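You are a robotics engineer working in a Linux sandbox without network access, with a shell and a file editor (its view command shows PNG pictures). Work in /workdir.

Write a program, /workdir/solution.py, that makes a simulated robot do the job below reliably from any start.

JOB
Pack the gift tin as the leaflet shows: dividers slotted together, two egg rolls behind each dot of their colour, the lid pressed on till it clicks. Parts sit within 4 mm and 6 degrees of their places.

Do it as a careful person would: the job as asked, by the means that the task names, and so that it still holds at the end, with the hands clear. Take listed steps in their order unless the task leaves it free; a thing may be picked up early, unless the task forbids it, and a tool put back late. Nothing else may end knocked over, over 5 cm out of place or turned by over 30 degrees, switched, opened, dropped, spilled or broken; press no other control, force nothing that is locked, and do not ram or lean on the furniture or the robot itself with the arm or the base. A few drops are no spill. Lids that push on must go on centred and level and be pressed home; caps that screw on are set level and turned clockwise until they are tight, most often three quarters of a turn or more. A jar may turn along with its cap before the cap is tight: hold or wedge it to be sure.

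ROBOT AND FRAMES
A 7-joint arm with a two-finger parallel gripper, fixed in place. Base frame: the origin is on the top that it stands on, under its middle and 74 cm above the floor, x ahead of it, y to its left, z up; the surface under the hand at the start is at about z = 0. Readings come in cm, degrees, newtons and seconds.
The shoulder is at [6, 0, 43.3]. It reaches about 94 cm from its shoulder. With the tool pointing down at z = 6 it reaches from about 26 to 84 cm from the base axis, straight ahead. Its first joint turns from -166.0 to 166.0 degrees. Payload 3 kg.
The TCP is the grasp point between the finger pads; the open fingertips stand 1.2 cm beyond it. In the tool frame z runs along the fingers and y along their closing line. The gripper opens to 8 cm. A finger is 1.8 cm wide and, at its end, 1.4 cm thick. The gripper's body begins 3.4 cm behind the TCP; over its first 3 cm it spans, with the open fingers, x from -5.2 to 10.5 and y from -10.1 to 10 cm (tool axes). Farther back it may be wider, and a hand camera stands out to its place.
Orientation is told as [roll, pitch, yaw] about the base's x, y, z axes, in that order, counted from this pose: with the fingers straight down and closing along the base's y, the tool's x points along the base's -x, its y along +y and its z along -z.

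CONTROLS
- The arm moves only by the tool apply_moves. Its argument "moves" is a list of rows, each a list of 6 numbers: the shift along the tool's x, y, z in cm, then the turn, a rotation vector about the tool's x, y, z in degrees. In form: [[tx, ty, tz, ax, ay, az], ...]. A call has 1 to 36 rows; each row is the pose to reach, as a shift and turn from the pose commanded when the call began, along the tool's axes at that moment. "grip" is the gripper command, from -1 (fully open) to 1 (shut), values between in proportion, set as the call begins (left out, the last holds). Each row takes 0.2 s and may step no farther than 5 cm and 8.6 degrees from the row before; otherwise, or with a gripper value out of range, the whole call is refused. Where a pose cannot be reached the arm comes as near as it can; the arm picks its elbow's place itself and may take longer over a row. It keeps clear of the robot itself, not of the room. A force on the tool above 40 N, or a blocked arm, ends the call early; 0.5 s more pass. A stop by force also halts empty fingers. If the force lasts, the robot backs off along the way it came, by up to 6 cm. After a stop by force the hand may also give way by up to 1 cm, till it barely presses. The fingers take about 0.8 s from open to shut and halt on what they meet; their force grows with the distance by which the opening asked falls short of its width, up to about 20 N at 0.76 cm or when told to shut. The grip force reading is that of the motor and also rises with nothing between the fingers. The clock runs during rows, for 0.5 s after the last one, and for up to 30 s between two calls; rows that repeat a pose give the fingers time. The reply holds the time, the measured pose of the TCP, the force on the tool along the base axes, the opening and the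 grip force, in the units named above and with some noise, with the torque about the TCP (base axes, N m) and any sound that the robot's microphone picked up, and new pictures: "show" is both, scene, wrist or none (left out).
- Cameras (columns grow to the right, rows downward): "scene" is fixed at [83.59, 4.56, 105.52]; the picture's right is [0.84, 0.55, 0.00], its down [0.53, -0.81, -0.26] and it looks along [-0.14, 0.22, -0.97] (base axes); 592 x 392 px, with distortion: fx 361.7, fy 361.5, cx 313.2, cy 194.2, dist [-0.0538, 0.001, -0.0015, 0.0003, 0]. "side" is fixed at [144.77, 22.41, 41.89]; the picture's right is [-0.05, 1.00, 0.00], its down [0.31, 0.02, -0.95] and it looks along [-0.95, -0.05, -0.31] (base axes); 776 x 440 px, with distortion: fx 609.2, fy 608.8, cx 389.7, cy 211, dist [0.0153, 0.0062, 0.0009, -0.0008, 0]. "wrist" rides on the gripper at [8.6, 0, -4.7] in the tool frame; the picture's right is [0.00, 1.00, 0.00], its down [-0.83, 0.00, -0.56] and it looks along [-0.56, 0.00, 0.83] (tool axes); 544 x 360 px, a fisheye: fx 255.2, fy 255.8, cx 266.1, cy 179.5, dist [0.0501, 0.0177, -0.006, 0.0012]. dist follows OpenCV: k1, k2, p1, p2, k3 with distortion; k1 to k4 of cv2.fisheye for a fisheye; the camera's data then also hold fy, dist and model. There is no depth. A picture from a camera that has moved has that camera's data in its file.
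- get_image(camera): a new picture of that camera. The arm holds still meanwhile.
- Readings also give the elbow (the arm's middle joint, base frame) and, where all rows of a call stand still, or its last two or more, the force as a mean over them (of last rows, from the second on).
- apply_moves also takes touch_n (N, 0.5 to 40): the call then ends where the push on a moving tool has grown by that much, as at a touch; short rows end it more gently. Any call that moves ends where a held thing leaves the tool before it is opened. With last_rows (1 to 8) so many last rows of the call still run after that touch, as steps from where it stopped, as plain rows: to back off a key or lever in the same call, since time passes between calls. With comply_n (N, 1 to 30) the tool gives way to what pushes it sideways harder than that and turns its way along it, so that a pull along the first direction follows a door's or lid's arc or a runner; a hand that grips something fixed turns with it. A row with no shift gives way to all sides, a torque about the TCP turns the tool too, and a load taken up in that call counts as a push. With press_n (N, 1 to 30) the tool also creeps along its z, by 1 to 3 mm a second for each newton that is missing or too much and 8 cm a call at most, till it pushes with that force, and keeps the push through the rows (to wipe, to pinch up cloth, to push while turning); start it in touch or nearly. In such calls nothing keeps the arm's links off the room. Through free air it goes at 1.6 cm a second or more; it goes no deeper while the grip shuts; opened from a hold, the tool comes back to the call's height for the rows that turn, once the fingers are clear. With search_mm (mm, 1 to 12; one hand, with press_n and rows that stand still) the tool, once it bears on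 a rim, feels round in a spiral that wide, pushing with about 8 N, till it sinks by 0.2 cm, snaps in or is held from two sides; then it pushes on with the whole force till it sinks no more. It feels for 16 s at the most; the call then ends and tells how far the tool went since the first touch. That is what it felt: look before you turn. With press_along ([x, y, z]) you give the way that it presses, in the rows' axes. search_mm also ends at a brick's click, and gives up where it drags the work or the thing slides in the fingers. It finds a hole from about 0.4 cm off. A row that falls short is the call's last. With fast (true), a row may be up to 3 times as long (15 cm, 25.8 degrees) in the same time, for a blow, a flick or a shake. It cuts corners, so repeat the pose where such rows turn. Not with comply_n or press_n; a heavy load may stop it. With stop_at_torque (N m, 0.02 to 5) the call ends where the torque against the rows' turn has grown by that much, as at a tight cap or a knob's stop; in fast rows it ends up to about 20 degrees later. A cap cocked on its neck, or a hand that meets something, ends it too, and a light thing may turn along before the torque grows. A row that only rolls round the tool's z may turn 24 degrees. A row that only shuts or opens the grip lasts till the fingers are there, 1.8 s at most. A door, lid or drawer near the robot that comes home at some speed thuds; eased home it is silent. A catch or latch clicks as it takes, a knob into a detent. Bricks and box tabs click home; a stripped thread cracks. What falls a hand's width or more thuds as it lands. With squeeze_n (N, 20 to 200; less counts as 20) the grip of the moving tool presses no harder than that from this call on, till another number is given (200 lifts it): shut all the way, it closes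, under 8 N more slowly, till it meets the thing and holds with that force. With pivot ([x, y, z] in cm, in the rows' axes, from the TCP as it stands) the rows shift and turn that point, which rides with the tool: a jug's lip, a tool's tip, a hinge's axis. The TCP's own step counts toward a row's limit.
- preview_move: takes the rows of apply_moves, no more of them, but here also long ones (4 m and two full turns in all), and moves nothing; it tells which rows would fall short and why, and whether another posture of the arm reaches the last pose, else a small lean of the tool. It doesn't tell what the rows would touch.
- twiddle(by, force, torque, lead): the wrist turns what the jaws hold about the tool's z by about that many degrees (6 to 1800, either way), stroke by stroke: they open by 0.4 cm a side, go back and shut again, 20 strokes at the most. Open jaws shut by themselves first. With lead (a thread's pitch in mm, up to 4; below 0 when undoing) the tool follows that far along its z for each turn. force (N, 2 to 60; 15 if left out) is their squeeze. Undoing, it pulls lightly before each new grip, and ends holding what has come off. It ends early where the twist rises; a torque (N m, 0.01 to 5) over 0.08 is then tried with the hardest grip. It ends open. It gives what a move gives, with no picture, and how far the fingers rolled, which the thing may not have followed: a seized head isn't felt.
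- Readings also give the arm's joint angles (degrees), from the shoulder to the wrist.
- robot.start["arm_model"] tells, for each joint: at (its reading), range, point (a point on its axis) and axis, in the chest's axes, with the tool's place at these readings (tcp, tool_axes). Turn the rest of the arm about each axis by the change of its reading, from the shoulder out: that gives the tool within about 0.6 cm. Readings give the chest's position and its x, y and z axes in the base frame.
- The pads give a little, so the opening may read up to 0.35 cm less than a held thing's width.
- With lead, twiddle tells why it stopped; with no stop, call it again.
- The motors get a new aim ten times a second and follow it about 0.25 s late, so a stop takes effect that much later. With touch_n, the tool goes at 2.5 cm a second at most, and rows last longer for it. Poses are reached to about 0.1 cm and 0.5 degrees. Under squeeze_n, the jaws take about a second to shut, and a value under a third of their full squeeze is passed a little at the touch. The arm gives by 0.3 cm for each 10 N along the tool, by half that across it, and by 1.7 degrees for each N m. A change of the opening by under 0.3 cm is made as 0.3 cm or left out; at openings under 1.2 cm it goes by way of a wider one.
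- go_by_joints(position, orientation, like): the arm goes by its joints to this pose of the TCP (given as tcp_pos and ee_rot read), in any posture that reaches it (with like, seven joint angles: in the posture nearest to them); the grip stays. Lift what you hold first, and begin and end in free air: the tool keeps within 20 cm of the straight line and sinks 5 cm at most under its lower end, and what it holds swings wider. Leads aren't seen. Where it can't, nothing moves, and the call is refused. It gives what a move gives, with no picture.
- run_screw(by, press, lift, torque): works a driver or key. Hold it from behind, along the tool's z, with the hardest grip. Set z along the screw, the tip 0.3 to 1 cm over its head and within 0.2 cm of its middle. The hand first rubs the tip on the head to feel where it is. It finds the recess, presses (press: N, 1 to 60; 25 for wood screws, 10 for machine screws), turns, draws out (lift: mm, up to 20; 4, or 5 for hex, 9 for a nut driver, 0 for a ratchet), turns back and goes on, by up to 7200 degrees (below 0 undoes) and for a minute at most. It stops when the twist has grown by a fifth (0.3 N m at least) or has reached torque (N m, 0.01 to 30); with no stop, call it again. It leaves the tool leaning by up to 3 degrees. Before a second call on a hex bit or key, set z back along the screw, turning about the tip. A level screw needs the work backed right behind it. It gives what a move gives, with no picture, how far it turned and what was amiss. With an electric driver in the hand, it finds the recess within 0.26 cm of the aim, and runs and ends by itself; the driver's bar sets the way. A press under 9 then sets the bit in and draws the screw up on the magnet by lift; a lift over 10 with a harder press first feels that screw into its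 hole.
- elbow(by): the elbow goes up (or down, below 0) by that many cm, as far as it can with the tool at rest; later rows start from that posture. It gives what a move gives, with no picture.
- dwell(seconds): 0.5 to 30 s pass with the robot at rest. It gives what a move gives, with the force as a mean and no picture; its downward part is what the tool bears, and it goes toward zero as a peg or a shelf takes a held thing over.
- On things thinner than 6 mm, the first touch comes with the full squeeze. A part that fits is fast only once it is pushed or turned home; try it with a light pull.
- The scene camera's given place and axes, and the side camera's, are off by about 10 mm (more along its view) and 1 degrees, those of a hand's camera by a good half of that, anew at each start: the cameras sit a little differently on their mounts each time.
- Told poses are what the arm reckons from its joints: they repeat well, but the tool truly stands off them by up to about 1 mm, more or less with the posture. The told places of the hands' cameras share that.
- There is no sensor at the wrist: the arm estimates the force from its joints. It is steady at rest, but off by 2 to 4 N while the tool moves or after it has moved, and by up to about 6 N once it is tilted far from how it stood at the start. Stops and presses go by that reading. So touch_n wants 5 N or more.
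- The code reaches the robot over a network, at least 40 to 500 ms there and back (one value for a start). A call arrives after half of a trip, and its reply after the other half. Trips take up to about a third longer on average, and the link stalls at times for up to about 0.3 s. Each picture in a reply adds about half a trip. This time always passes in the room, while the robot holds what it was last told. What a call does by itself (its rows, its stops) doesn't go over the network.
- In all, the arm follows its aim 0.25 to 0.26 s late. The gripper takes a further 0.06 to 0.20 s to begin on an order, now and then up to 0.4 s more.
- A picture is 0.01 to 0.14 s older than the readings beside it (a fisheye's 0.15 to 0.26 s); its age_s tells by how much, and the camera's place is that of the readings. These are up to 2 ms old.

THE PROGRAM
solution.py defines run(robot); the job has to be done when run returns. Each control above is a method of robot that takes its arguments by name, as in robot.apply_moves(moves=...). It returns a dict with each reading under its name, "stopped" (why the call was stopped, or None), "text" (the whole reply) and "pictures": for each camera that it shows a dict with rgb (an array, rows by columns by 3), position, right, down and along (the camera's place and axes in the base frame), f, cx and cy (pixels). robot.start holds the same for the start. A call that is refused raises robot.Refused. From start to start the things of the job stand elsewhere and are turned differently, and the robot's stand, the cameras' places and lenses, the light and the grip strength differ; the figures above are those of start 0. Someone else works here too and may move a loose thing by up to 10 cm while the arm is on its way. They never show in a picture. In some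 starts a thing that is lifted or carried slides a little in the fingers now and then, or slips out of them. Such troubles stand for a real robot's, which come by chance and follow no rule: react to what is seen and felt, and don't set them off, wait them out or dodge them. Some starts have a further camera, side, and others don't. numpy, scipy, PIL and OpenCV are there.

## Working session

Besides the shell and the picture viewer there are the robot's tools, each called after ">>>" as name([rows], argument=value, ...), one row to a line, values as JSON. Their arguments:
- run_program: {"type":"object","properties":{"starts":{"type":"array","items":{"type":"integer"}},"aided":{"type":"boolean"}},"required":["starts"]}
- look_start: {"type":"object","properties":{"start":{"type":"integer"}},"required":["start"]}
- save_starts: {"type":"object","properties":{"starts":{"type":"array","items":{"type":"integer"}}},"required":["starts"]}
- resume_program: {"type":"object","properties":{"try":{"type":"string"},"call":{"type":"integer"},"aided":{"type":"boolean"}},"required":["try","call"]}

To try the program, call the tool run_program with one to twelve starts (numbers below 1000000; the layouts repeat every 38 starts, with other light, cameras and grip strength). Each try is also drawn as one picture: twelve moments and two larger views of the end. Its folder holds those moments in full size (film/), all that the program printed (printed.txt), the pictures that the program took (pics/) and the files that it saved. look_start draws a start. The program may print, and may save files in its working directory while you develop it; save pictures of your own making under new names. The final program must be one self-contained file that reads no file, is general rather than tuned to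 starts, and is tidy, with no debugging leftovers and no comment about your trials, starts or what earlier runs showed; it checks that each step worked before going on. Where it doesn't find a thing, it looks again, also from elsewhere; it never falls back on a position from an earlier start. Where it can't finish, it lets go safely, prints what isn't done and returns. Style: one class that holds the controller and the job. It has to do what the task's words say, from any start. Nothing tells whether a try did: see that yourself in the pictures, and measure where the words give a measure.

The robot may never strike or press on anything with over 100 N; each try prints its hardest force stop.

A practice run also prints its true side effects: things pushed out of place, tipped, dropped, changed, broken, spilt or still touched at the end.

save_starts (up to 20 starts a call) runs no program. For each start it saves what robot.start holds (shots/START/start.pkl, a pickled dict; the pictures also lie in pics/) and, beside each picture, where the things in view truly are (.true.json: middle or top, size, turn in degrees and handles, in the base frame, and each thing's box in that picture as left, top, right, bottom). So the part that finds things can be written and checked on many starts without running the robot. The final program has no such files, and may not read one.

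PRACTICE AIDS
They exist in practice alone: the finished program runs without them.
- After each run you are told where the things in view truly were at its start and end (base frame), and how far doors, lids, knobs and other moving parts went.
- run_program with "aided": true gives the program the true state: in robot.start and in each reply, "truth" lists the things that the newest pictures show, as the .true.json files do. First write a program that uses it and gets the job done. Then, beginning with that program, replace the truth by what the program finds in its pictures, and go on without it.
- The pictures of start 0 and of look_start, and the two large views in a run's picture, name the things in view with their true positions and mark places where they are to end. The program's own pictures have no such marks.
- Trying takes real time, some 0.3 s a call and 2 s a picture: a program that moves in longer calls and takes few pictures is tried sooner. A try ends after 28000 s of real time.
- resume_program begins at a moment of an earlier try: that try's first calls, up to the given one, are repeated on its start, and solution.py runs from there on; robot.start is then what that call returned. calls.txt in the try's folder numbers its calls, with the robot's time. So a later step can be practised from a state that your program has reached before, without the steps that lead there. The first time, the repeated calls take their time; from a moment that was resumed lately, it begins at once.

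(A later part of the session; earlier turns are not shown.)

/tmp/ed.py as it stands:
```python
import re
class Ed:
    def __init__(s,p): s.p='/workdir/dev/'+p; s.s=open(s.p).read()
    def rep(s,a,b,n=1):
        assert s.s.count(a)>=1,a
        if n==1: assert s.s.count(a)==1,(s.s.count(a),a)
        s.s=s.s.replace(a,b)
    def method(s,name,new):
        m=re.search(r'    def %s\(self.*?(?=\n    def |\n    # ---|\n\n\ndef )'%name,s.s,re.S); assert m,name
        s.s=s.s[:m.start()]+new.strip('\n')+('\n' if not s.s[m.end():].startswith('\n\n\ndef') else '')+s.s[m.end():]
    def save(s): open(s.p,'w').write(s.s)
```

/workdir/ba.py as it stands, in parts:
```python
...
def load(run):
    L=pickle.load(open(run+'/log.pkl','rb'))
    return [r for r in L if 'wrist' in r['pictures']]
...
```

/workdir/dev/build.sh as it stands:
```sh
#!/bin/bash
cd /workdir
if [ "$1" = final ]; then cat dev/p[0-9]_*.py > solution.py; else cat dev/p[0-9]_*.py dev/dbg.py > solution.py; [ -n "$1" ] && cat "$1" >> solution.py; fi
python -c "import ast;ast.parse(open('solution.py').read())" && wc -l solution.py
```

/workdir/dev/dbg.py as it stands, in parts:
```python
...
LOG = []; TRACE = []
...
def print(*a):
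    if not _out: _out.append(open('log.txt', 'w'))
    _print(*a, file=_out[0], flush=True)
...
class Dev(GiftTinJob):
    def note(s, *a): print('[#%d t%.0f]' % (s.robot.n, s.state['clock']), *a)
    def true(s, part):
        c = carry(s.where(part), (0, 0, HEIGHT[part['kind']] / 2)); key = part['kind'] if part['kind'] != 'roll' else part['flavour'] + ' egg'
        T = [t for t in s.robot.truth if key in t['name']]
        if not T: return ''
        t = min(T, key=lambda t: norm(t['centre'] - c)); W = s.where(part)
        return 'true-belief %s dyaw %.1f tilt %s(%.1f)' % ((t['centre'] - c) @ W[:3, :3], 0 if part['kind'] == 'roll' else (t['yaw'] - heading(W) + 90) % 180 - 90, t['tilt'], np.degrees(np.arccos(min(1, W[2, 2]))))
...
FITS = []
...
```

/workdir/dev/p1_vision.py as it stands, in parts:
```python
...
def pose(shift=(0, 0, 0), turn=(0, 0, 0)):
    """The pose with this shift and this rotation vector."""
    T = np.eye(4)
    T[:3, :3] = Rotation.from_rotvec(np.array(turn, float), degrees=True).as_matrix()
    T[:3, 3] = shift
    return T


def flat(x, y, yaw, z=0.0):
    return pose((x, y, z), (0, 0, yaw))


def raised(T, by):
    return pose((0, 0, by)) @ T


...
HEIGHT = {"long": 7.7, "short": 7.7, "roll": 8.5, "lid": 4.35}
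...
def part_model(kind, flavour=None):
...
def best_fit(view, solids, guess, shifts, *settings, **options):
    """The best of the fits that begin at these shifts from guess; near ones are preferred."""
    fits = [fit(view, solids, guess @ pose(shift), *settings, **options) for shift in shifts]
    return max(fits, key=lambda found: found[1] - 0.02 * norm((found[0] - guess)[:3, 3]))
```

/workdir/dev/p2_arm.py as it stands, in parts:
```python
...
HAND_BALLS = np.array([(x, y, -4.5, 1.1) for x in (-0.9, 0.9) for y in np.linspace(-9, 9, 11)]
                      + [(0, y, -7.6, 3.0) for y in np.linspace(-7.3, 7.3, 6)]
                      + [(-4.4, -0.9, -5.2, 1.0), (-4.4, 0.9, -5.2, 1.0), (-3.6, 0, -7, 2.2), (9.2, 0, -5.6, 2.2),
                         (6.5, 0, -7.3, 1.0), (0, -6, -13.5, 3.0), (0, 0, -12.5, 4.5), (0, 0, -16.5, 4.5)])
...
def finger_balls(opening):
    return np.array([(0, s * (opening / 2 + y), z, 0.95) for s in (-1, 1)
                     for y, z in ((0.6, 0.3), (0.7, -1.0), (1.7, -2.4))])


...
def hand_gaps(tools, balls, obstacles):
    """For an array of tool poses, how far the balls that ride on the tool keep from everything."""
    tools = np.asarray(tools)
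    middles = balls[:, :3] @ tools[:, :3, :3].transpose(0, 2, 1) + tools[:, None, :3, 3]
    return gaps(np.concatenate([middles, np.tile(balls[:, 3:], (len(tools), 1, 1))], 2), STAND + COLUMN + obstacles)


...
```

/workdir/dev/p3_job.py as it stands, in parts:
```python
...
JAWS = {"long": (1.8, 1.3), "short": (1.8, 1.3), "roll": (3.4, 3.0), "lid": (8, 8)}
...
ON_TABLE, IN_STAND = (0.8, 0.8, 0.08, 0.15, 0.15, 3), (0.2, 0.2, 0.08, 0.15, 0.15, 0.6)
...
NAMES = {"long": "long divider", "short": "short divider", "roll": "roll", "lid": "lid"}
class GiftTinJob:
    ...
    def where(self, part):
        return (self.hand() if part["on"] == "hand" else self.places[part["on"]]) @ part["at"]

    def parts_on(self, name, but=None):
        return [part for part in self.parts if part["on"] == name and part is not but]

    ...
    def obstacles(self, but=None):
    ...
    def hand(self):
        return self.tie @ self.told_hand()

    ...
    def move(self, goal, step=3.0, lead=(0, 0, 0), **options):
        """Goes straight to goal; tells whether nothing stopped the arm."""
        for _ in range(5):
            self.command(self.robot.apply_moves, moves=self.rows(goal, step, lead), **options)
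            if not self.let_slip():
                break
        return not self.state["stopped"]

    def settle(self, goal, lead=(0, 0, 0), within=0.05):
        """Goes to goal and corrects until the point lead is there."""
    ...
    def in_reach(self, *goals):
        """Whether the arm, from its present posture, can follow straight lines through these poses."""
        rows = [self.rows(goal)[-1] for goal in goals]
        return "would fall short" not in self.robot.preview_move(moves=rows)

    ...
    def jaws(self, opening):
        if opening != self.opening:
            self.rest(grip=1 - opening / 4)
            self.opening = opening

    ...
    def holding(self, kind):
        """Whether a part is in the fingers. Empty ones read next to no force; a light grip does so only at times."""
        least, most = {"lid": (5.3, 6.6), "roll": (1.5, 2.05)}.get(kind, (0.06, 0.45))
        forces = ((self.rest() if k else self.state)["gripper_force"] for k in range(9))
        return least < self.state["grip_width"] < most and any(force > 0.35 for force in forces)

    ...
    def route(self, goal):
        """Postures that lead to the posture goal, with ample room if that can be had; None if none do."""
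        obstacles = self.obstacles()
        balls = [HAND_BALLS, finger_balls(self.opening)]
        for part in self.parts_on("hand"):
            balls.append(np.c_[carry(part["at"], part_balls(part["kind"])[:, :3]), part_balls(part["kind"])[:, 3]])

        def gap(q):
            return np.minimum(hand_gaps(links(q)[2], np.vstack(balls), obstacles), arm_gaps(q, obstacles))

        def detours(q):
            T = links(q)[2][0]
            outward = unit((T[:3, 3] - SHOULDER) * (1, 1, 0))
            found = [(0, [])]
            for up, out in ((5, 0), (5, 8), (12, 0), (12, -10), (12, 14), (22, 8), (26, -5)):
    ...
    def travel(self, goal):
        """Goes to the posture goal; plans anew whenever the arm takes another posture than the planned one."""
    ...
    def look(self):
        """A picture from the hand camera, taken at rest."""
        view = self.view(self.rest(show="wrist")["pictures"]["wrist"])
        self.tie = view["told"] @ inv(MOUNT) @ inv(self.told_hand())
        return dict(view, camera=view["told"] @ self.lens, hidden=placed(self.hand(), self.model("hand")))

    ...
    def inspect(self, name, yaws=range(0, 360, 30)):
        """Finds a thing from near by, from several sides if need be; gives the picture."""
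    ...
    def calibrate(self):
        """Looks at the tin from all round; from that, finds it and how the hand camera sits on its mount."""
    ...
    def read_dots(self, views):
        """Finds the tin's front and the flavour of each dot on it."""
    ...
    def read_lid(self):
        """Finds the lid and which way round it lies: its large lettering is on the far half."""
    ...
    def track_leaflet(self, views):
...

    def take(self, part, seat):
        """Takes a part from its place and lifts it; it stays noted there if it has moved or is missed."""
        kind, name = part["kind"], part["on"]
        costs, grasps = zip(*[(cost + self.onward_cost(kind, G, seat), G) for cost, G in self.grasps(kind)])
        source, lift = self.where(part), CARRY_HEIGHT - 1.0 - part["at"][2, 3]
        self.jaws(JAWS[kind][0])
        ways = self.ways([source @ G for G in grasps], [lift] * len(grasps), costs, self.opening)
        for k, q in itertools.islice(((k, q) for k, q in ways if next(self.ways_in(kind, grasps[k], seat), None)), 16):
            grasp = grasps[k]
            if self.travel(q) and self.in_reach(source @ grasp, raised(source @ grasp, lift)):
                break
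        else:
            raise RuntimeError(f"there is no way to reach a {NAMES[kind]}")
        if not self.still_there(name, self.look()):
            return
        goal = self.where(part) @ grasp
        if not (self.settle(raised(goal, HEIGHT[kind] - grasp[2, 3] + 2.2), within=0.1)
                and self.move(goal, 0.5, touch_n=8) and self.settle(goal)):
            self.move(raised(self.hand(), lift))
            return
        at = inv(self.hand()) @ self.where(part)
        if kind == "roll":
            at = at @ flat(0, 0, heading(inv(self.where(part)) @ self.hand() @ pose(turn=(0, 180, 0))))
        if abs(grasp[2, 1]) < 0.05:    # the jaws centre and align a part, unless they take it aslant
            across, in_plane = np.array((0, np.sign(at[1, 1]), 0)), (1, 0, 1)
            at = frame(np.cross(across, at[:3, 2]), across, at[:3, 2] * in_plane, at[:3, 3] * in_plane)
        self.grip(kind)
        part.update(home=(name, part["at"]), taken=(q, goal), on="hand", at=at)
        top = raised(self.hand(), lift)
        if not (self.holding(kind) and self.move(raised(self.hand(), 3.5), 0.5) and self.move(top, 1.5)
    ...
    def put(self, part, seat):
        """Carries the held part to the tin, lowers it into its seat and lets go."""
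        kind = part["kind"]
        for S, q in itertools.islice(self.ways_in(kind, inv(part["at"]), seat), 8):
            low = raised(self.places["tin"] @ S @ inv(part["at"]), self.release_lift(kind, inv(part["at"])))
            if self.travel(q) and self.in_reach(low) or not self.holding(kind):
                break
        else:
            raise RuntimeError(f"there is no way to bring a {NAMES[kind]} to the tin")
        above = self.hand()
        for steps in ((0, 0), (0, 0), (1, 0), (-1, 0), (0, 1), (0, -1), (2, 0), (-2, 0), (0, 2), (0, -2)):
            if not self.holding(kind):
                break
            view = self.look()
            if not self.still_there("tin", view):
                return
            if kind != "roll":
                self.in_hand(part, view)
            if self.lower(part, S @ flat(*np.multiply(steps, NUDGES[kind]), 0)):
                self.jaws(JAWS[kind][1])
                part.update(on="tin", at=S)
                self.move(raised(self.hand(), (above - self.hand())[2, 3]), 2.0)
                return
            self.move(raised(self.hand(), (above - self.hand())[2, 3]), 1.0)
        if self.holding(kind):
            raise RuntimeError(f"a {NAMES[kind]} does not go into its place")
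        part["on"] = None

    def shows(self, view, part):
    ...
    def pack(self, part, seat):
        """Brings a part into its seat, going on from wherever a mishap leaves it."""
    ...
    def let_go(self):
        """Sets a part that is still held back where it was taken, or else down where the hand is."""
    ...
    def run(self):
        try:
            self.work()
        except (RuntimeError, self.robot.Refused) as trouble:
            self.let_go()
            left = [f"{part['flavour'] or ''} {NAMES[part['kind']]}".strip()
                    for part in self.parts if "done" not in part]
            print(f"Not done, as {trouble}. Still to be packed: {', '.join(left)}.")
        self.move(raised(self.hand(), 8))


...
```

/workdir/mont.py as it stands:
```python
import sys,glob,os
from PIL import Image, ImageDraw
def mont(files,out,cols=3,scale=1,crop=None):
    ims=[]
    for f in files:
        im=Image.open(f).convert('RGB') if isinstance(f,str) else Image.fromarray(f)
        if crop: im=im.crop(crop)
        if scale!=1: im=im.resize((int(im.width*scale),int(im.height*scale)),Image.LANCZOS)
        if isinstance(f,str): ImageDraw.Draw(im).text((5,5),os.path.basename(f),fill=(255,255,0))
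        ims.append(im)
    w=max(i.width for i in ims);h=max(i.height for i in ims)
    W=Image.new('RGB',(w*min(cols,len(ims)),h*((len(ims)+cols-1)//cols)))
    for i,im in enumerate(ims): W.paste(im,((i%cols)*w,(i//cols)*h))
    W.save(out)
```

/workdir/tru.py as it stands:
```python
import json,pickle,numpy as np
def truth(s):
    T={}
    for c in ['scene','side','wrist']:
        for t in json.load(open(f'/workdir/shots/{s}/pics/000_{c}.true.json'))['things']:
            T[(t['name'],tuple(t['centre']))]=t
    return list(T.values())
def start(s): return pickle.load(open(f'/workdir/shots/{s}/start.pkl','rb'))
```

```bash
cd /workdir; sed -n 140,391p dev/p1_vision.py; cat dev/util.py
```

```text
        return solids
    c = 0.35
    ring = [(c - x, 0), (x - c, 0), (x, c), (x, h - c), (x - c, h), (c - x, h), (-x, h - c), (-x, c)]
    return [solid([(u, -y, z) for u, z in ring], (0, 2 * y, 0), CARD, CARD_EDGE)]


def tin_model():
    solids = [box(10.3, 4.14, (0, 1.15), WOOD, WOOD_SIDE), box(6.56, 2.52, (1.15, FLOOR), GOLD)]
    for s in (-1, 1):
        solids += [box((s * 6.9, s * 8.2), 4.18, (1.15, 3.93), WOOD, WOOD_SIDE),
                   box(6.9, (s * 2.85, s * 4.18), (1.15, 2.33), WOOD, WOOD_SIDE),
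                   box(6.56, (s * 2.52, s * 2.54), (FLOOR, RIM), SHINE, GOLD_DARK),
                   box((s * 6.56, s * 6.58), 2.52, (FLOOR, RIM), SHINE, GOLD_DARK)]
        for z, colour in (((1.15, NECK_FOOT), GREEN_SIDE), ((NECK_FOOT, RIM), NECK)):
            solids += [box(6.76, (s * 2.54, s * 2.72), z, SHINE, colour),
                       box((s * 6.58, s * 6.76), 2.72, z, SHINE, colour)]
    return solids


def dots_model(flavours):
    return [disc(middle, radius, (0, -depth, 0), colour) for middle, flavour in zip(DOTS, flavours)
            for radius, depth, colour in ((0.9, 0.01, SHINE), (0.78, 0.02, FLAVOURS[flavour]))]


def rack_model():
    solids = [box(7.96, (-3.46, 10.4), (0, 1.2), WALNUT, WALNUT_SIDE)]
    for k, slot in enumerate(RACK_SLOTS):
        solids += placed(slot, [box(2.3 if k else 5.2, 1.0, (0, 2.2), WALNUT, WALNUT_SIDE)])
    return solids


def block_model():
    return [box(11.98, 5.29, (0, 4.0), WOOD, WOOD_SIDE)] + [
        disc(hole[:3, 3] + (0, 0, 3.2), 1.2, (0, 0, 0.01), WALNUT) for hole in HOLES]


def leaflet_model():
    """The printed face, in a frame at the middle of its foot; it leans back toward +y."""
    solids = [box(21, (0, 30.4), (-0.1, 0), PAPER), box((5.9, 19.7), (1.8, 7.6), (0, 0.02), GREEN_SIDE)]
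    for x, y in (((-6.7, 1.7), (2.0, 8.3)), ((-18, -12.5), (4, 7)), ((-19.3, -11.5), (19.7, 24))):
        solids.append(box(x, y, (0, 0.02), GREEN_SIDE))
    for x, y in itertools.product((-15.5, -5.3, 4.8, 15), (10.8, 19.6)):
        solids.append(box((x - 3, x + 3), (y, y + 3.2), (0, 0.01), NECK))
    return placed(LEAFLET_FACE, solids)


def finger_model(opening):
    """What the fingers hide from the hand camera, in the tool frame."""
    y = opening / 2
    return [box(1.2, (s * near, s * far), z, UNKNOWN) for s in (-1, 1)
            for near, far, z in ((y + 0.15, y + 1.8, (-1.2, 1.5)), (y + 0.6, y + 3.0, (-4, -0.6)))]


def pad_model():
    """The outer corners of the dark pads of the wide open fingers, in the tool frame."""
    return [box((0.89, 0.9), (s * 4.4, s * 4.97), (-0.1, 0.97), RUBBER) for s in (-1, 1)]


def cast(solids, eye, rays):
    """Colour and distance of what each unit ray from the eye meets first."""
    depth = np.full(len(rays), np.inf)
    colour = np.tile(np.array(TABLE, float), (len(rays), 1))
    for s in solids:
        to = s["middle"] - eye
        spare = to @ to - s["radius"] ** 2
        near = np.flatnonzero(rays @ to > (np.sqrt(spare) if spare > 0 else -np.inf))
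        slope = s["normals"] @ rays[near].T + 1e-12
        reach = (s["offsets"] - s["normals"] @ eye)[:, None] / slope
        enter = np.where(slope < 0, reach, -np.inf)
        first = enter.max(0)
        hit = (first > 0) & (first < depth[near]) & (first < np.where(slope > 0, reach, np.inf).min(0))
        depth[near[hit]] = first[hit]
        colour[near[hit]] = s["colours"][enter[:, hit].argmax(0)]
    return colour, depth


# ---------------------------------------------------------------- pictures

MOUNT = frame((0, 1, 0), (-0.8269, 0, -0.5624), (-0.5624, 0, 0.8269), (8.58, 0, -4.72))
OPPONENT = np.array([[0.3, 0.3, 0.3], [0.71, 0, -0.71], [-0.41, 0.82, -0.41]]).T


def project(view, points, camera=None):
    """Pixels of points of the base frame; far outside the picture for those that the lens misses."""
    T = view["camera"] if camera is None else camera
    x, y, z = np.moveaxis((points - T[:3, 3]) @ T[:3, :3], -1, 0)
    k = view["dist"]
    r = np.hypot(x, y) + 1e-9
    angle = np.arctan2(r, z)
    if view["model"] == "fisheye":
        s = angle * np.polyval([k[3], k[2], k[1], k[0], 1], angle ** 2) / r
        u, v = x * s, y * s
    else:
        a, b = x / np.maximum(z, r / 2), y / np.maximum(z, r / 2)
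        r2 = a * a + b * b
        s = np.polyval([k[4], k[1], k[0], 1], r2)
        u = a * s + 2 * k[2] * a * b + k[3] * (r2 + 2 * a * a)
        v = b * s + 2 * k[3] * a * b + k[2] * (r2 + 2 * b * b)
    pixels = np.stack([view["f"] * u + view["cx"], view["fy"] * v + view["cy"]], -1)
    return np.where((angle < 1.05)[..., None], pixels, -1e4)


def sample(view, points):
    """Colours seen at an array of rows of points; NaN outside the picture."""
    return cv2.remap(view["rgb"], project(view, points).astype(np.float32), None, cv2.INTER_LINEAR,
                     borderMode=cv2.BORDER_CONSTANT, borderValue=UNKNOWN)


def tones(rgb):
    """Brightness, warmth and greenness, in a form in which a change of light is a mere offset."""
    return (np.log(np.asarray(rgb) + 12.0) @ (OPPONENT * (0.7, 1.0, 1.5))).astype(np.float32)


def name_flavours(colours):
    """The flavours that fit these colours best, each used equally often, and the worst misfit."""
    names = list(FLAVOURS) * (len(colours) // len(FLAVOURS))
    seen, known = tones(colours), tones([FLAVOURS[name] for name in names])
    misfit = norm((seen - seen.mean(0))[:, None] - (known - known.mean(0)), axis=2)
    rows, columns = linear_sum_assignment(misfit ** 2)
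    return [names[k] for k in columns], misfit[rows, columns].max()


def search(view, solids, middle, span, yaws, cell=0.5, z=3.0):
    """The likeness (1 at best) and the likeliest pose of a thing standing within span of middle."""
    eye, centre = view["camera"][:3, 3], np.array([middle[0], middle[1], z])
    best = (-1.0, flat(*middle, 0))

    def grid(n, step):
        u, v = np.meshgrid(np.arange(-n, n + 1) * step, np.arange(-n, n + 1) * step)
        return centre + np.stack([u, v, 0 * u], -1)

    if np.isnan(sample(view, grid(1, span))).all():
        return best
    corners = np.vstack([s["edges"][:, 0] for s in solids])
    sights = [carry(flat(*middle, yaw), corners) - eye for yaw in yaws]
    shadows = [(eye + p * (z - eye[2]) / np.minimum(p[:, 2:], -3) - centre)[:, :2] for p in sights]
    half, slide = int(min(np.abs(shadows).max(), 45) / cell + 5), int(span / cell + 1)
    seen = tones(sample(view, grid(half + slide, cell)))
    known = np.isfinite(seen[..., 0]).astype(np.float32)
    seen = cv2.GaussianBlur(np.nan_to_num(seen - np.nanmean(seen, (0, 1))), (0, 0), 0.8) * known[..., None]
    layers = [known, (seen ** 2).sum(2), *cv2.split(seen)]
    rays = unit(grid(half, cell) - eye)
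    for yaw, shadow in zip(yaws, shadows):
        mask = np.zeros(rays.shape[:2], np.uint8)
        cv2.fillConvexPoly(mask, cv2.convexHull(np.rint(shadow / cell + half).astype(np.int32)), 1)
        mask = cv2.dilate(mask, cv2.getStructuringElement(cv2.MORPH_ELLIPSE, (7, 7))) > 0
        back = inv(flat(*middle, yaw))
        drawn = np.tile(np.array(TABLE, float), mask.shape + (1,))
        drawn[mask] = cast(solids, carry(back, eye), rays[mask] @ back[:3, :3].T)[0]
        drawn = cv2.GaussianBlur(tones(drawn), (0, 0), 0.8)
        drawn = (drawn - drawn[mask].mean(0)) * mask[..., None]
        count, power, *sums = [cv2.matchTemplate(a, mask.astype(np.float32), cv2.TM_CCORR) for a in layers]
        spread = np.maximum(power - sum(a * a for a in sums) / np.maximum(count, 1), 0)
        likeness = 2 * cv2.matchTemplate(seen, drawn, cv2.TM_CCORR) / (spread + (drawn ** 2).sum() + 1e-6)
        row, column = np.unravel_index(likeness.argmax(), likeness.shape)
        if likeness[row, column] > best[0]:
            x, y = centre[:2] + (np.array([column, row]) - slide) * cell
            best = (float(likeness[row, column]), flat(x, y, yaw))
    return best


def scan(view, solids, tiles, span, cell, z):
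    """The likeliest poses of a thing, best first; tiles pair a place with the yaws to try round it."""
    rough = [search(view, solids, middle, span, yaws, 1.7 * cell, z) for middle, yaws in tiles]
    rough = [T for likeness, T in sorted(rough, key=lambda found: -found[0])[:7] if likeness > 0.2]
    fine = [search(view, solids, T[:2, 3], 8 * cell, heading(T) + np.arange(-12, 13, 4), cell, z) for T in rough]
    return sorted(fine, key=lambda found: -found[0])


def match_edges(view, solids, T, reach, others=()):
    """Points on a thing's visible edges, the pixels where the picture shows them (up to reach
    pixels off), the edges' normals there and how far each match can be trusted."""
    eye, f = view["camera"][:3, 3], view["f"]
    edges = np.vstack([s["edges"] for s in solids])
    along = edges[:, 1] - edges[:, 0]
    counts = np.ceil(norm(along, axis=1) / norm(carry(T, edges.mean(1)) - eye, axis=1) * f / 5 - 0.2).astype(int)
    which = np.repeat(np.arange(len(edges)), counts)
    share = (np.arange(len(which)) - np.repeat(np.cumsum(counts) - counts, counts) + 0.5) / counts[which]
    points = edges[which, 0] + along[which] * share[:, None]
    sight = carry(T, points) - eye
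    scene = placed(T, solids) + list(others)
    clear = cast(scene, eye, unit(sight))[1] > norm(sight, axis=1) - 0.05
    points, sight = points[clear], unit(sight[clear])
    across = unit(np.cross(sight, along[which[clear]] @ T[:3, :3].T)) / f

    steps = np.arange(-2.75, 3, 0.5)
    rays = unit(sight[:, None] + across[:, None] * steps[:, None]).reshape(-1, 3)
    drawn = np.diff(cast(scene, eye, rays)[0].reshape(-1, len(steps), 3) @ OPPONENT, axis=1)
    useful = (norm(drawn[:, len(steps) // 2 - 1], axis=1) > 16) & np.isfinite(drawn).all((1, 2))
    points, sight, across, drawn = [a[useful] for a in (points, sight, across, drawn)]
    if len(points) == 0:
        return points, points[:, :2], points[:, :2], points[:, 0]
    taps = np.arange(len(steps) + 3)
    drawn = np.einsum("ij,njc->nic", np.exp(-0.5 * ((taps[:, None] - taps[2:-2]) / 1.6) ** 2), drawn)
    drawn /= norm(drawn, axis=(1, 2), keepdims=True)

    slide, tangent = int(2 * reach) + 1, np.cross(across, sight)
    steps = (np.arange(len(taps) + 2 * slide + 1) - len(taps) / 2 - slide) / 2
    line = eye + sight[:, None] + across[:, None] * steps[:, None]
    seen = sum(sample(view, line + k * tangent[:, None]) for k in (-1.5, 0, 1.5)) / 3
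    inside = np.isfinite(seen).all((1, 2))
    seen = np.lib.stride_tricks.sliding_window_view(np.diff(np.nan_to_num(seen) @ OPPONENT, axis=1), len(taps), 1)
    product = np.einsum("nsci,nic->ns", seen, drawn)
    likeness = product / (norm(seen, axis=(2, 3)) + 2.5)
    shifts = np.arange(-slide, slide + 1) / 2
    peak = (product[:, 1:-1] >= product[:, :-2]) & (product[:, 1:-1] >= product[:, 2:])
    merit = peak * (likeness * np.exp(-0.25 * (shifts / reach) ** 2))[:, 1:-1]
    k, n = merit.argmax(1) + 1, np.arange(len(points))
    a, b, c = product[n, k - 1], product[n, k], product[n, k + 1]
    shift = shifts[k] + 0.5 * np.clip((a - c) / (2 * (a - 2 * b + c) - 1e-9), -0.5, 0.5)
    trust = np.clip((likeness[n, k] - 0.4) / 0.35, 0, 1) * (merit.max(1) > 0)
    pixels = project(view, eye + sight + across * shift[:, None])
    normals = unit((project(view, eye + sight + tangent) - project(view, eye + sight))[:, ::-1] * (1, -1))
    return points[inside], pixels[inside], normals[inside], trust[inside]


def misses(view, match, T, camera=None):
    """By how many pixels the matched edges lie off, with the thing at pose T."""
    points, pixels, normals, _ = match
    return ((project(view, carry(T, points), camera) - pixels) * normals).sum(1)


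def solve(residuals, trust, doubt, x, scale):
    """Robust least squares; doubt tells how far each unknown may be expected to lie from zero."""
    for _ in range(6):
        r = residuals(x)
        J = np.stack([(residuals(x + 1e-3 * e) - r) / 1e-3 for e in np.eye(len(x))], 1)
        w = 0.25 * trust / (1 + (r / scale) ** 2) ** 2
        x = x - np.linalg.solve(J.T @ (J * w[:, None]) + np.diag(1 / doubt ** 2), J.T @ (r * w) + x / doubt ** 2)
    return x


def fit(view, solids, guess, doubt, reaches=(6, 3, 1.5), others=()):
    """The pose near guess that lays a thing's edges on the picture's, and the share that agree."""
    def moved(v):
        return guess @ pose(v[:3], v[3:])

    x = np.zeros(6)
    for reach in reaches:
        match = match_edges(view, solids, moved(x), reach, others)
        if len(match[0]) < 12:
            return guess, 0.0
        x = solve(lambda v: misses(view, match, moved(v)), match[3], np.array(doubt, float), x, 0.6 * reach)
    return moved(x), float(np.mean((match[3] > 0.3) & (np.abs(misses(view, match, moved(x))) < 1.0)))


def best_fit(view, solids, guess, shifts, *settings, **options):
    """The best of the fits that begin at these shifts from guess; near ones are preferred."""
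    fits = [fit(view, solids, guess @ pose(shift), *settings, **options) for shift in shifts]
    return max(fits, key=lambda found: found[1] - 0.02 * norm((found[0] - guess)[:3, 3]))


import sys,pickle,time
sys.path[:0]=['/workdir','/workdir/dev']
import glob as _g
for _f in sorted(_g.glob('/workdir/dev/p[0-9]_*.py')): exec(compile(open(_f).read(),_f,'exec'))
from mont import mont
from tru import truth,start
np.set_printoptions(precision=2,suppress=True,linewidth=200)
def mkview(p,h=None):
    v=dict(p); v['rgb']=np.asarray(p['rgb'],np.float32); v['told']=frame(p['right'],p['down'],p['along'],p['position'])
    v['camera']=v['told'] if h is None else v['told']@pose(h[:3],h[3:]); return v
def logs(run,cam='wrist'):
    return [r for r in pickle.load(open('/workdir/runs/'+run+'/log.pkl','rb')) if cam in r['pictures']]
H0=np.array([0.01,-0.64,-0.63,0.38,0.35,0.01])
def draw(view,solids,T,s=3,pad=15,others=(),reach=1.5):
    match=match_edges(view,solids,T,reach,others)
    im=cv2.resize(np.clip(view['rgb']*1.2,0,255).astype(np.uint8),None,fx=s,fy=s,interpolation=cv2.INTER_CUBIC)
    uv=project(view,carry(T,match[0])); m=misses(view,match,T)
    for (u,v),w,e in zip(uv,match[3],m):
        c=(0,0,255) if w<0.3 else (0,255,0) if abs(e)<0.5 else (255,255,0) if abs(e)<1 else (255,0,0)
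        cv2.circle(im,(int((u+.5)*s*16-8),int((v+.5)*s*16-8)),16,c,-1,cv2.LINE_AA,4)
    if not len(uv): return im
    a=np.maximum(uv.min(0)-pad,0).astype(int)*s;b=(uv.max(0)+pad).astype(int)*s
    return im[a[1]:b[1],a[0]:b[0]]
ARR=['green tea','plain','strawberry','black sesame','cocoa','cocoa','black sesame','plain','green tea','strawberry']
LAY={**pickle.load(open('/workdir/dev/lay0.pkl','rb')),**pickle.load(open('/workdir/dev/lay1.pkl','rb'))}
```

```bash
cd /workdir; grep -A14 "TAKE lid" runs/027_start30/log.txt | cut -c1-200 | head -40; echo; grep -B3 -A8 "TAKE lid" runs/035_start97/log.txt | cut -c1-200 | head -40; grep -l "#498 t839. track lid" runs/*/log.txt; cat > /tmp/lm.py <<'E'
import pickle,glob,sys,numpy as np
for f in sys.argv[1:]:
    last=None
    for r in pickle.load(open('/workdir/runs/'+f+'/trace.pkl','rb')):
        for t in r.get('truth') or []:
            if 'lid' in t['name'] and (last is None or np.abs(np.array(t['centre'])-last).max()>0.3):
                last=np.array(t['centre']); print(f,r['n'],r['name'],t['centre'],t['yaw'],t['tilt'],r['tcp_pos'],r['grip_width'])
E
python /tmp/lm.py 027_start30 035_start97 | head -40
```

```text
[#533 t763] TAKE lid None [19.15 32.29  0.01]
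[#537 t768] track lid  True [0.63] [ 0.09 -0.04  0.05  0.    0.   -0.11]
[#544 t781] taken hand w 5.87 17.7 tilt -0 [ 0.04 -0.    2.89] [ 40.  13.  19. 161. -35.   7. -54.]
[#548 t786] track tin  True [0.05] [ 0. -0.  0.  0. -0.  0.]
[#548 t786] in_hand [0.63] [ 0.05 -0.03 -0.03 -0.26  0.36 -0.18] | before true-belief [ 1.36  0.13 -0.09] dyaw 0.1 tilt 0(0.6) | after true-belief [ 1.29  0.16 -0.05] dyaw 0.3 tilt 0(1.0)
  #552 apply t792 [-0.01 -0.02  1.48 -0.    0.    0.  ] p[47.98 21.68 10.97] F[1.8 0.8 1.9] w5.87/17.9 stopped in row 2: the force on the tool changed by as much as was asked; the commanded pos  
[#552 t792] LOWER FAILED
[#554 t795] track tin  True [0.24] [ 0. -0.  0.  0. -0.  0.]
[#554 t795] in_hand [0.49] [-1.5  -0.01  0.36 -0.13 14.02 -0.04] | before true-belief [ 1.11  0.15 -0.29] dyaw -0.0 tilt 14(0.5) | after true-belief [ 2.16  0.16 -0.06] dyaw -0.0 tilt 14(14.5)
  #558 apply t802 [-0.42  0.01  1.45 -0.    0.   -0.  ] p[48.87 21.75 10.88] F[ 1.7 -0.5  3.7] w5.87/18.0 stopped in row 3: the force on the tool changed by as much as was asked; the commanded pos  
[#558 t802] LOWER FAILED
[#560 t804] track tin  True [0.05] [ 0. -0.  0.  0. -0.  0.]
[#560 t804] in_hand [0.71] [-1.28  0.03  0.58  0.59 15.59  0.1 ] | before true-belief [ 2.    0.17 -0.31] dyaw 0.1 tilt 16(0.5) | after true-belief [ 2.82  0.15 -0.05] dyaw -0.1 tilt 16(16.1)
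  #565 apply t812 [-0.74  0.06  1.41  0.    0.    0.  ] p[49.93 21.77 10.47] F[-0.9  0.8  0.4] w5.87/17.8 stopped in row 4: the force on the tool changed by as much as was asked; the commanded pos  
[#565 t812] LOWER FAILED

[#591 t891] track lid anew True [0.93] [ 0.02 -0.02 -0.01  0.    0.    0.04]
[#591 t891] leaflet [0.74] [ 0.  0. -0.  0.  0.  0.]
[#591 t891] SHOVE lid 5 0
[#591 t891] TAKE lid None [23.52 23.48  0.02]
[#595 t898] track lid  True [0.83, 0.53] [ 1.88  4.46  0.    0.    0.   -0.42]
[#595 t898] taken lid w 8.01 0.1 tilt 12 [0. 0. 0.] [ 70.   9. -16. 163.  31.  20.   9.]
[#595 t898] TAKE lid None [24.21 28.27  0.03]
[#598 t902] track lid  True [0.83, 0.08] [-0.03  0.01  0.    0.    0.   -0.06]
[#605 t916] taken hand w 5.88 19.3 tilt -0 [-0.03  0.    2.85] [ 85.  12. -19. 164.  36.   6.  17.]
  #607 apply t919 [0 0 0 0 0 0] p[33.09 25.81 14.4 ] F[-0.3 -0.1  2. ] w7.98/0.1  thud 
[#608 t922] DROPPED 0.37 [([28.1, 24.5, 2.2], 14.0, 0)]
[#611 t925] RECOVER lid
[#615 t931] track lid  False [0.29, 0.05, 0.02] [0. 0. 0. 0. 0. 0.]
[#615 t931] shows lid False [0.22]  true-belief [ 2.88 -4.62 -0.  ] dyaw -0.2 tilt 0(0.0)
[#617 t938] track lid  False [0.28, 0.03, 0.03] [0. 0. 0. 0. 0. 0.]
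--
[#623 t953] track lid anew False [0.09, 0.04] [0. 0. 0. 0. 0. 0.]
[#625 t963] track lid anew True [0.92] [ 2.88 -4.55 -0.02  0.    0.    0.02]
[#625 t963] leaflet [0.4] [-0.05 -0.16 -0.02 -0.02  0.11 -0.09]
[#625 t963] TAKE lid None [28.08 24.57  0.01]
[#628 t968] track lid  True [0.87, 0.59] [ 0.02  0.    0.05  0.    0.   -0.04]
[#636 t982] taken hand w 5.88 18.8 tilt -0 [-0.02 -0.    2.89] [  72.   11.  -15.  164.   34.    6. -171.]
[#640 t987] track tin  True [0.52] [ 0.04 -0.02  0.01  0.01 -0.01 -0.17]
[#640 t987] in_hand [0.83, 0.53] [ 0.04  0.   -0.03  0.22 -0.14 -0.19] | before true-belief [-0.03 -0.02 -0.13] dyaw -0.3 tilt 1(0.9) | after true-belief [-0.07 -0.01 -0.1 ] dyaw -0.1 tilt 1(0.6)
  #648 apply t1007 [-0.08  0.06  0.29  0.   -0.    0.  ] p[48.12 21.91  9.32] F[-1.  -1.7  3.4] w5.88/19.7 stopped in row 2: the force on the tool changed by as much as was asked; the commanded pos  
[#654 t1016] track tin  True [0.8] [-0.02 -0.01  0.17  0.03 -0.16  0.02]
  #656 apply t1022 [-0.   -0.03  5.2   0.    0.    0.  ] p[48.26 21.98 11.69] F[-7.3 -5.1 28.8] w0.00/0.2  snap 
[#657 t1024] press True z 11.69 true-belief [ 0.04  0.01 -0.17] dyaw -0.0 tilt 0(0.5)
runs/023_start21/log.txt
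027_start30 2 go_by_joints [20.3, 31.6, 2.2] -33.0 0 [48.49, 16.71, 20.78] 7.99
027_start30 543 apply_moves [20.4, 31.6, 5.7] -33.0 0 [19.27, 32.2, 6.45] 5.87
027_start30 544 apply_moves [20.3, 31.6, 13.6] -33.0 0 [19.22, 32.23, 14.36] 5.87
027_start30 545 go_by_joints [56.5, 25.4, 19.7] 0.0 0 [55.2, 25.33, 20.42] 5.87
027_start30 546 go_by_joints [49.5, 21.7, 14.7] 0.0 0 [48.1, 21.64, 15.46] 5.87
027_start30 549 apply_moves [49.3, 21.8, 13.2] 0.0 0 [47.96, 21.77, 13.97] 5.87
027_start30 551 apply_moves [49.2, 21.7, 10.1] 0.0 13 [48.01, 21.68, 11.14] 5.87
027_start30 553 apply_moves [49.1, 21.7, 14.4] 0.0 14 [47.93, 21.64, 15.45] 5.87
027_start30 555 apply_moves [50.2, 21.9, 13.2] 0.0 1 [48.82, 21.8, 13.92] 5.87
027_start30 557 apply_moves [50.1, 21.8, 10.1] 0.0 14 [48.85, 21.75, 11.07] 5.87
027_start30 559 apply_moves [50.0, 21.8, 14.4] 0.0 16 [48.83, 21.69, 15.39] 5.87
027_start30 561 apply_moves [51.2, 21.8, 13.1] 0.0 0 [49.85, 21.78, 13.75] 5.87
027_start30 564 apply_moves [51.3, 21.8, 10.3] 0.0 3 [49.9, 21.81, 11.05] 5.87
027_start30 565 apply_moves [51.2, 21.8, 9.6] 0.0 9 [49.93, 21.77, 10.47] 5.87
027_start30 566 apply_moves [51.2, 21.8, 14.6] 0.0 9 [49.84, 21.75, 15.43] 5.87
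027_start30 568 apply_moves [50.7, 21.8, 13.3] 0.0 1 [49.28, 21.72, 13.9] 5.87
027_start30 570 apply_moves [50.4, 21.7, 12.9] 0.0 1 [49.0, 21.71, 13.58] 5.87
027_start30 571 apply_moves [50.3, 21.7, 14.8] 0.0 1 [48.89, 21.67, 15.42] 5.87
027_start30 573 apply_moves [51.9, 21.7, 13.1] 0.0 1 [50.53, 21.69, 13.72] 5.87
027_start30 577 apply_moves [52.0, 21.8, 12.1] 0.0 1 [50.55, 21.77, 12.7] 5.87
027_start30 578 apply_moves [52.0, 21.7, 14.8] 0.0 1 [50.54, 21.67, 15.47] 5.87
027_start30 580 apply_moves [50.0, 21.7, 13.1] 0.0 1 [48.56, 21.64, 13.71] 5.87
027_start30 581 apply_moves [50.0, 21.8, 12.1] 0.0 1 [48.58, 21.71, 12.73] 5.87
027_start30 582 apply_moves [50.0, 21.7, 14.7] 0.0 1 [48.57, 21.65, 15.34] 5.87
027_start30 583 go_by_joints [62.5, 28.1, 26.8] 0.0 1 [61.11, 28.04, 27.43] 5.87
027_start30 584 go_by_joints [19.8, 31.9, 18.1] -33.0 37 [19.14, 32.28, 19.42] 5.87
027_start30 585 go_by_joints [19.7, 31.9, 13.0] -33.0 37 [19.13, 32.3, 14.42] 5.87
027_start30 587 apply_moves [19.8, 31.8, 6.0] -33.0 36 [19.22, 32.2, 7.33] 5.87
027_start30 588 apply_moves [18.6, 32.9, 2.2] -34.0 0 [19.23, 32.2, 7.33] 7.96
035_start97 2 go_by_joints [24.2, 28.2, 2.2] 14.0 0 [49.47, 16.88, 20.78] 8.01
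035_start97 599 apply_moves [19.2, 27.1, 2.2] 15.0 0 [24.23, 28.29, 6.64] 8.01
035_start97 604 apply_moves [19.2, 26.9, 5.7] 14.0 0 [24.2, 28.21, 6.38] 5.88
035_start97 605 apply_moves [19.2, 26.9, 13.7] 14.0 0 [24.19, 28.22, 14.45] 5.88
035_start97 606 apply_moves [28.1, 24.5, 13.7] 14.0 0 [33.11, 25.8, 14.41] 5.88
035_start97 607 apply_moves [28.1, 24.5, 2.2] 14.0 0 [33.09, 25.81, 14.4] 7.98
035_start97 635 apply_moves [28.0, 24.5, 5.6] 14.0 0 [28.06, 24.6, 6.38] 5.88
035_start97 636 apply_moves [28.1, 24.5, 13.6] 14.0 0 [28.13, 24.6, 14.41] 5.88
035_start97 637 go_by_joints [28.0, 24.5, 18.6] 14.0 0 [28.11, 24.61, 19.45] 5.88
035_start97 638 go_by_joints [48.0, 21.9, 14.6] 0.0 1 [48.09, 21.91, 15.43] 5.88
035_start97 641 apply_moves [48.0, 21.9, 13.1] 0.0 1 [48.06, 21.93, 13.9] 5.88
```

```bash
cd /workdir; cat > /tmp/jumps.py <<'E'
import pickle,glob,sys,numpy as np
from multiprocessing import Pool
def one(f):
    try: T=pickle.load(open(f,'rb'))
    except Exception: return None
    seen={}; out=[]; prev=None; aided=False; lidtake=False
    for r in T:
        tr=r.get('truth') or []
        if tr: aided=True
        now={}
        for t in tr: now.setdefault(t['name'],[]).append((np.array(t['centre']),t['yaw']))
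        for k,L in now.items():
            if 'lid' in k and L[0][0][2]>5: lidtake=True
            low=[(c,y) for c,y in L if c[2]<(2.5 if 'lid' in k else 5.2)]
            old=seen.setdefault(k,[])
            cap={'short divider':4}.get(k,2 if 'egg' in k else 1)
            for c,y in low:
                if not old or min(np.linalg.norm(c-p) for p in old)>0.9:
                    if len(old)>=cap and r['grip_width']>1.0 and not (1.65<r['grip_width']<1.9 and 'div' in k and r['tcp_pos'][2]<4):
                        d=min(np.linalg.norm(c-p) for p in old)
                        out.append((r['n'],r['name'][:5],k[:12],c.tolist(),'d%.1f'%d,'tcp',prev and prev['tcp_pos'],r['tcp_pos'],r['grip_width']))
                    old.append(c)
        prev=r
    return f,aided,lidtake,out
if __name__=='__main__':
    R=[r for r in Pool(8).map(one,sorted(glob.glob('/workdir/runs/*/trace.pkl'))) if r]
    print(sum(r[1] for r in R),'aided',sum(r[2] for r in R),'lid taken')
    for f,a,l,out in R:
        for o in out[:3]: print(f[14:-10],*o)
E
timeout 400 python /tmp/jumps.py | cut -c1-200; python /tmp/lm.py 023_start21 | head -5
```

```text
101 aided 56 lid taken
019_start27 395 go_by plain egg ro [16.2, -28.1, 5.1] d1.1 tcp [20.53, -29.56, 19.08] [23.42, -6.77, 17.14] 1.9
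019_start27 395 go_by cocoa egg ro [22.4, -25.0, 5.1] d0.9 tcp [20.53, -29.56, 19.08] [23.42, -6.77, 17.14] 1.9
019_start27 395 go_by green tea eg [17.2, -23.7, 5.1] d1.0 tcp [20.53, -29.56, 19.08] [23.42, -6.77, 17.14] 1.9
022_start27 223 apply plain egg ro [29.7, 1.6, 2.4] d33.5 tcp [35.64, -4.35, 12.65] [35.65, -4.35, 12.66] 3.05
022_start37 262 apply cocoa egg ro [47.6, 35.6, 1.0] d27.2 tcp [45.5, 23.07, 13.72] [45.56, 23.06, 20.43] 2.98
026_start27 242 apply short divide [27.1, 18.2, 2.4] d9.3 tcp [33.72, 12.26, 7.72] [33.71, 12.26, 7.72] 1.77
026_start5 124 apply short divide [27.6, 5.1, 5.1] d5.3 tcp [28.25, 20.51, 2.94] [28.39, 18.38, 2.92] 1.9
026_start5 124 apply short divide [30.5, 8.2, 5.1] d3.9 tcp [28.25, 20.51, 2.94] [28.39, 18.38, 2.92] 1.9
027_start30 588 apply gift tin lid [18.6, 32.9, 2.2] d2.1 tcp [19.22, 32.2, 7.33] [19.23, 32.2, 7.33] 7.96
028_start37 522 apply gift tin lid [25.2, 38.0, 2.2] d1.0 tcp [24.23, 37.82, 7.14] [24.28, 37.79, 13.62] 4.15
029_start12 119 apply short divide [19.9, 16.3, 5.1] d5.2 tcp [31.27, 19.45, 2.91] [31.76, 22.33, 2.92] 1.9
029_start12 119 apply short divide [24.0, 15.4, 5.1] d4.2 tcp [31.27, 19.45, 2.91] [31.76, 22.33, 2.92] 1.9
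033_start63 115 apply short divide [19.5, 23.2, 5.1] d6.6 tcp [28.65, 26.04, 2.9] [31.71, 28.47, 3.0] 1.9
033_start63 115 apply short divide [23.5, 22.0, 5.1] d4.2 tcp [28.65, 26.04, 2.9] [31.71, 28.47, 3.0] 1.9
033_start68 130 apply short divide [20.9, 10.5, 5.1] d1.7 tcp [26.46, 17.23, 2.97] [32.1, 14.37, 2.99] 1.9
033_start68 130 apply short divide [24.7, 8.6, 5.1] d1.1 tcp [26.46, 17.23, 2.97] [32.1, 14.37, 2.99] 1.9
033_start77 122 apply gift tin lid [27.5, 37.1, 2.2] d1.0 tcp [29.3, 30.3, 2.9] [29.3, 30.31, 2.9] 3.6
035_start85 575 apply gift tin lid [36.0, 35.4, 2.2] d12.2 tcp [36.05, 35.41, 14.38] [36.05, 35.41, 14.38] 7.96
035_start89 544 apply gift tin lid [45.8, 50.4, 2.2] d14.8 tcp [32.42, 48.08, 14.45] [32.42, 48.09, 14.45] 7.98
035_start95 563 apply gift tin lid [27.7, 47.3, 2.4] d7.8 tcp [33.86, 51.96, 6.43] [34.01, 51.87, 14.45] 1.49
035_start97 154 apply short divide [26.8, 3.5, 5.1] d4.1 tcp [31.09, 16.99, 2.93] [31.4, 16.12, 2.91] 1.9
035_start97 154 apply short divide [30.4, 5.7, 5.1] d2.5 tcp [31.09, 16.99, 2.93] [31.4, 16.12, 2.91] 1.9
035_start97 599 apply gift tin lid [19.2, 27.1, 2.2] d5.1 tcp [24.26, 28.24, 14.43] [24.23, 28.29, 6.64] 8.01
036_start100 127 apply short divide [19.0, 17.4, 5.1] d6.6 tcp [28.14, 20.42, 2.91] [31.22, 22.77, 2.89] 1.9
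036_start100 127 apply short divide [23.0, 16.3, 5.1] d4.1 tcp [28.14, 20.42, 2.91] [31.22, 22.77, 2.89] 1.9
036_start101 123 apply short divide [19.3, 23.4, 5.1] d6.8 tcp [28.62, 26.09, 2.84] [31.56, 28.51, 2.93] 1.91
036_start101 123 apply short divide [23.3, 22.2, 5.1] d4.2 tcp [28.62, 26.09, 2.84] [31.56, 28.51, 2.93] 1.91
036_start104 512 apply gift tin lid [20.3, 44.7, 2.2] d1.2 tcp [19.8, 43.61, 6.43] [19.83, 43.48, 14.44] 5.07
036_start115 132 apply gift tin lid [27.6, 37.1, 2.2] d1.0 tcp [29.2, 30.31, 2.99] [29.18, 30.3, 2.89] 3.59
023_start21 2 go_by_joints [24.2, 28.2, 2.2] 14.0 0 [49.41, 16.87, 20.82] 8.0
023_start21 510 apply_moves [24.2, 28.1, 5.6] 14.0 0 [24.36, 28.22, 6.33] 5.87
023_start21 511 apply_moves [24.2, 28.2, 13.7] 14.0 0 [24.38, 28.22, 14.41] 5.87
023_start21 512 go_by_joints [24.2, 28.2, 18.6] 14.0 0 [24.34, 28.23, 19.38] 5.87
023_start21 513 go_by_joints [48.0, 21.7, 14.7] 0.0 0 [48.13, 21.69, 15.41] 5.87
```

```bash
cd /tmp; cat > e2.py <<'E'
from ed import Ed
e=Ed('p3_job.py')
e.rep('''        goal = self.where(part) @ grasp
        if not (self.settle(raised(goal, HEIGHT[kind] - grasp[2, 3] + 2.2), within=0.1)
                and self.move(goal, 0.5, touch_n=8) and self.settle(goal)):
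            self.move(raised(self.hand(), lift))
            return
''','''        goal = self.where(part) @ grasp
        if not (self.settle(raised(goal, HEIGHT[kind] - grasp[2, 3] + 2.2), within=0.1)
                and (kind != "lid" or self.under_hand(part))
                and self.move(goal, 0.5, touch_n=8) and self.settle(goal)):
            self.move(raised(self.hand(), lift))
            return
''')
e.rep('''    def take(self, part, seat):
''','''    def under_hand(self, part):
        """A last look at a loose part, from just over it: whether it still lies where the hand is going."""
        view, old = self.look(), self.where(part)
        shifts = [(x, 0, 0) for x in np.arange(-12, 13) * 0.6]
        T, share = best_fit(view, part_model(part["kind"]), old, shifts, ON_TABLE, (8, 4, 1.5), view["hidden"])
        return share > 0.38 and norm((T - old)[:2, 3]) < 0.6

    def take(self, part, seat):
''')
e.rep('''        if self.holding(kind):
            raise RuntimeError(f"a {NAMES[kind]} does not go into its place")
        part["on"] = None
''','''        if self.holding(kind):
            self.set_back(part)
        part["on"] = None
''')
e.method('let_go','''    def set_back(self, part):
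        """Sets a held part back where it was taken, or else down where the hand is."""
        posture, low = part["taken"]
        if not (self.travel(posture) and self.settle(raised(low, (self.hand() - low)[2, 3]))):
            low = raised(self.hand(), -self.where(part)[2, 3])
        above = self.hand()
        self.move(low, 0.5, touch_n=6)
        self.jaws(JAWS[part["kind"]][0])
        self.move(raised(self.hand(), (above - self.hand())[2, 3]), 2.0)
''')
e.rep('''            self.let_go()
''','''            for part in self.parts_on("hand"):
                self.set_back(part)
''')
e.save()
E
python e2.py; cat > /tmp/lidonly.py <<'E'
def work(s):
    views = s.calibrate(); s.read_dots(views); s.track_leaflet(views); s.inspect("rack")
    for p in s.parts[:5]: pass
    s.read_lid(); s.pack(s.parts[-1], flat(0, 0, 0, 6.2))
_uh = Dev.under_hand
def under_hand(s, part):
    FITS.clear(); r = _uh(s, part); s.note('UNDER', r, FITS, s.true(part))
    if not part.get('probed'):
        part['probed'] = True; H = s.hand(); W = s.where(part)
        for d in ((1.2, 0), (-1.5, 0), (3, 0), (-3, 0), (5, 0), (-5.5, 0), (7.5, 0), (-8, 0), (0, 1.2), (2, -2), (-3, 4)):
            G = pose(W[:3, :3] @ (d[0], d[1], 0)) @ H
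            if hand_gaps([G], np.vstack([HAND_BALLS, finger_balls(8)]), s.obstacles(but='lid'))[0] > 0.3 and s.in_reach(G):
                s.move(G, 1.5); s.look(); LOG[-1]['probe'] = d; s.move(H, 1.5)
        s.settle(H)
    return r
Dev.work, Dev.under_hand = work, under_hand
E
cd /workdir; dev/build.sh /tmp/lidonly.py
```

```text
1427 solution.py
```

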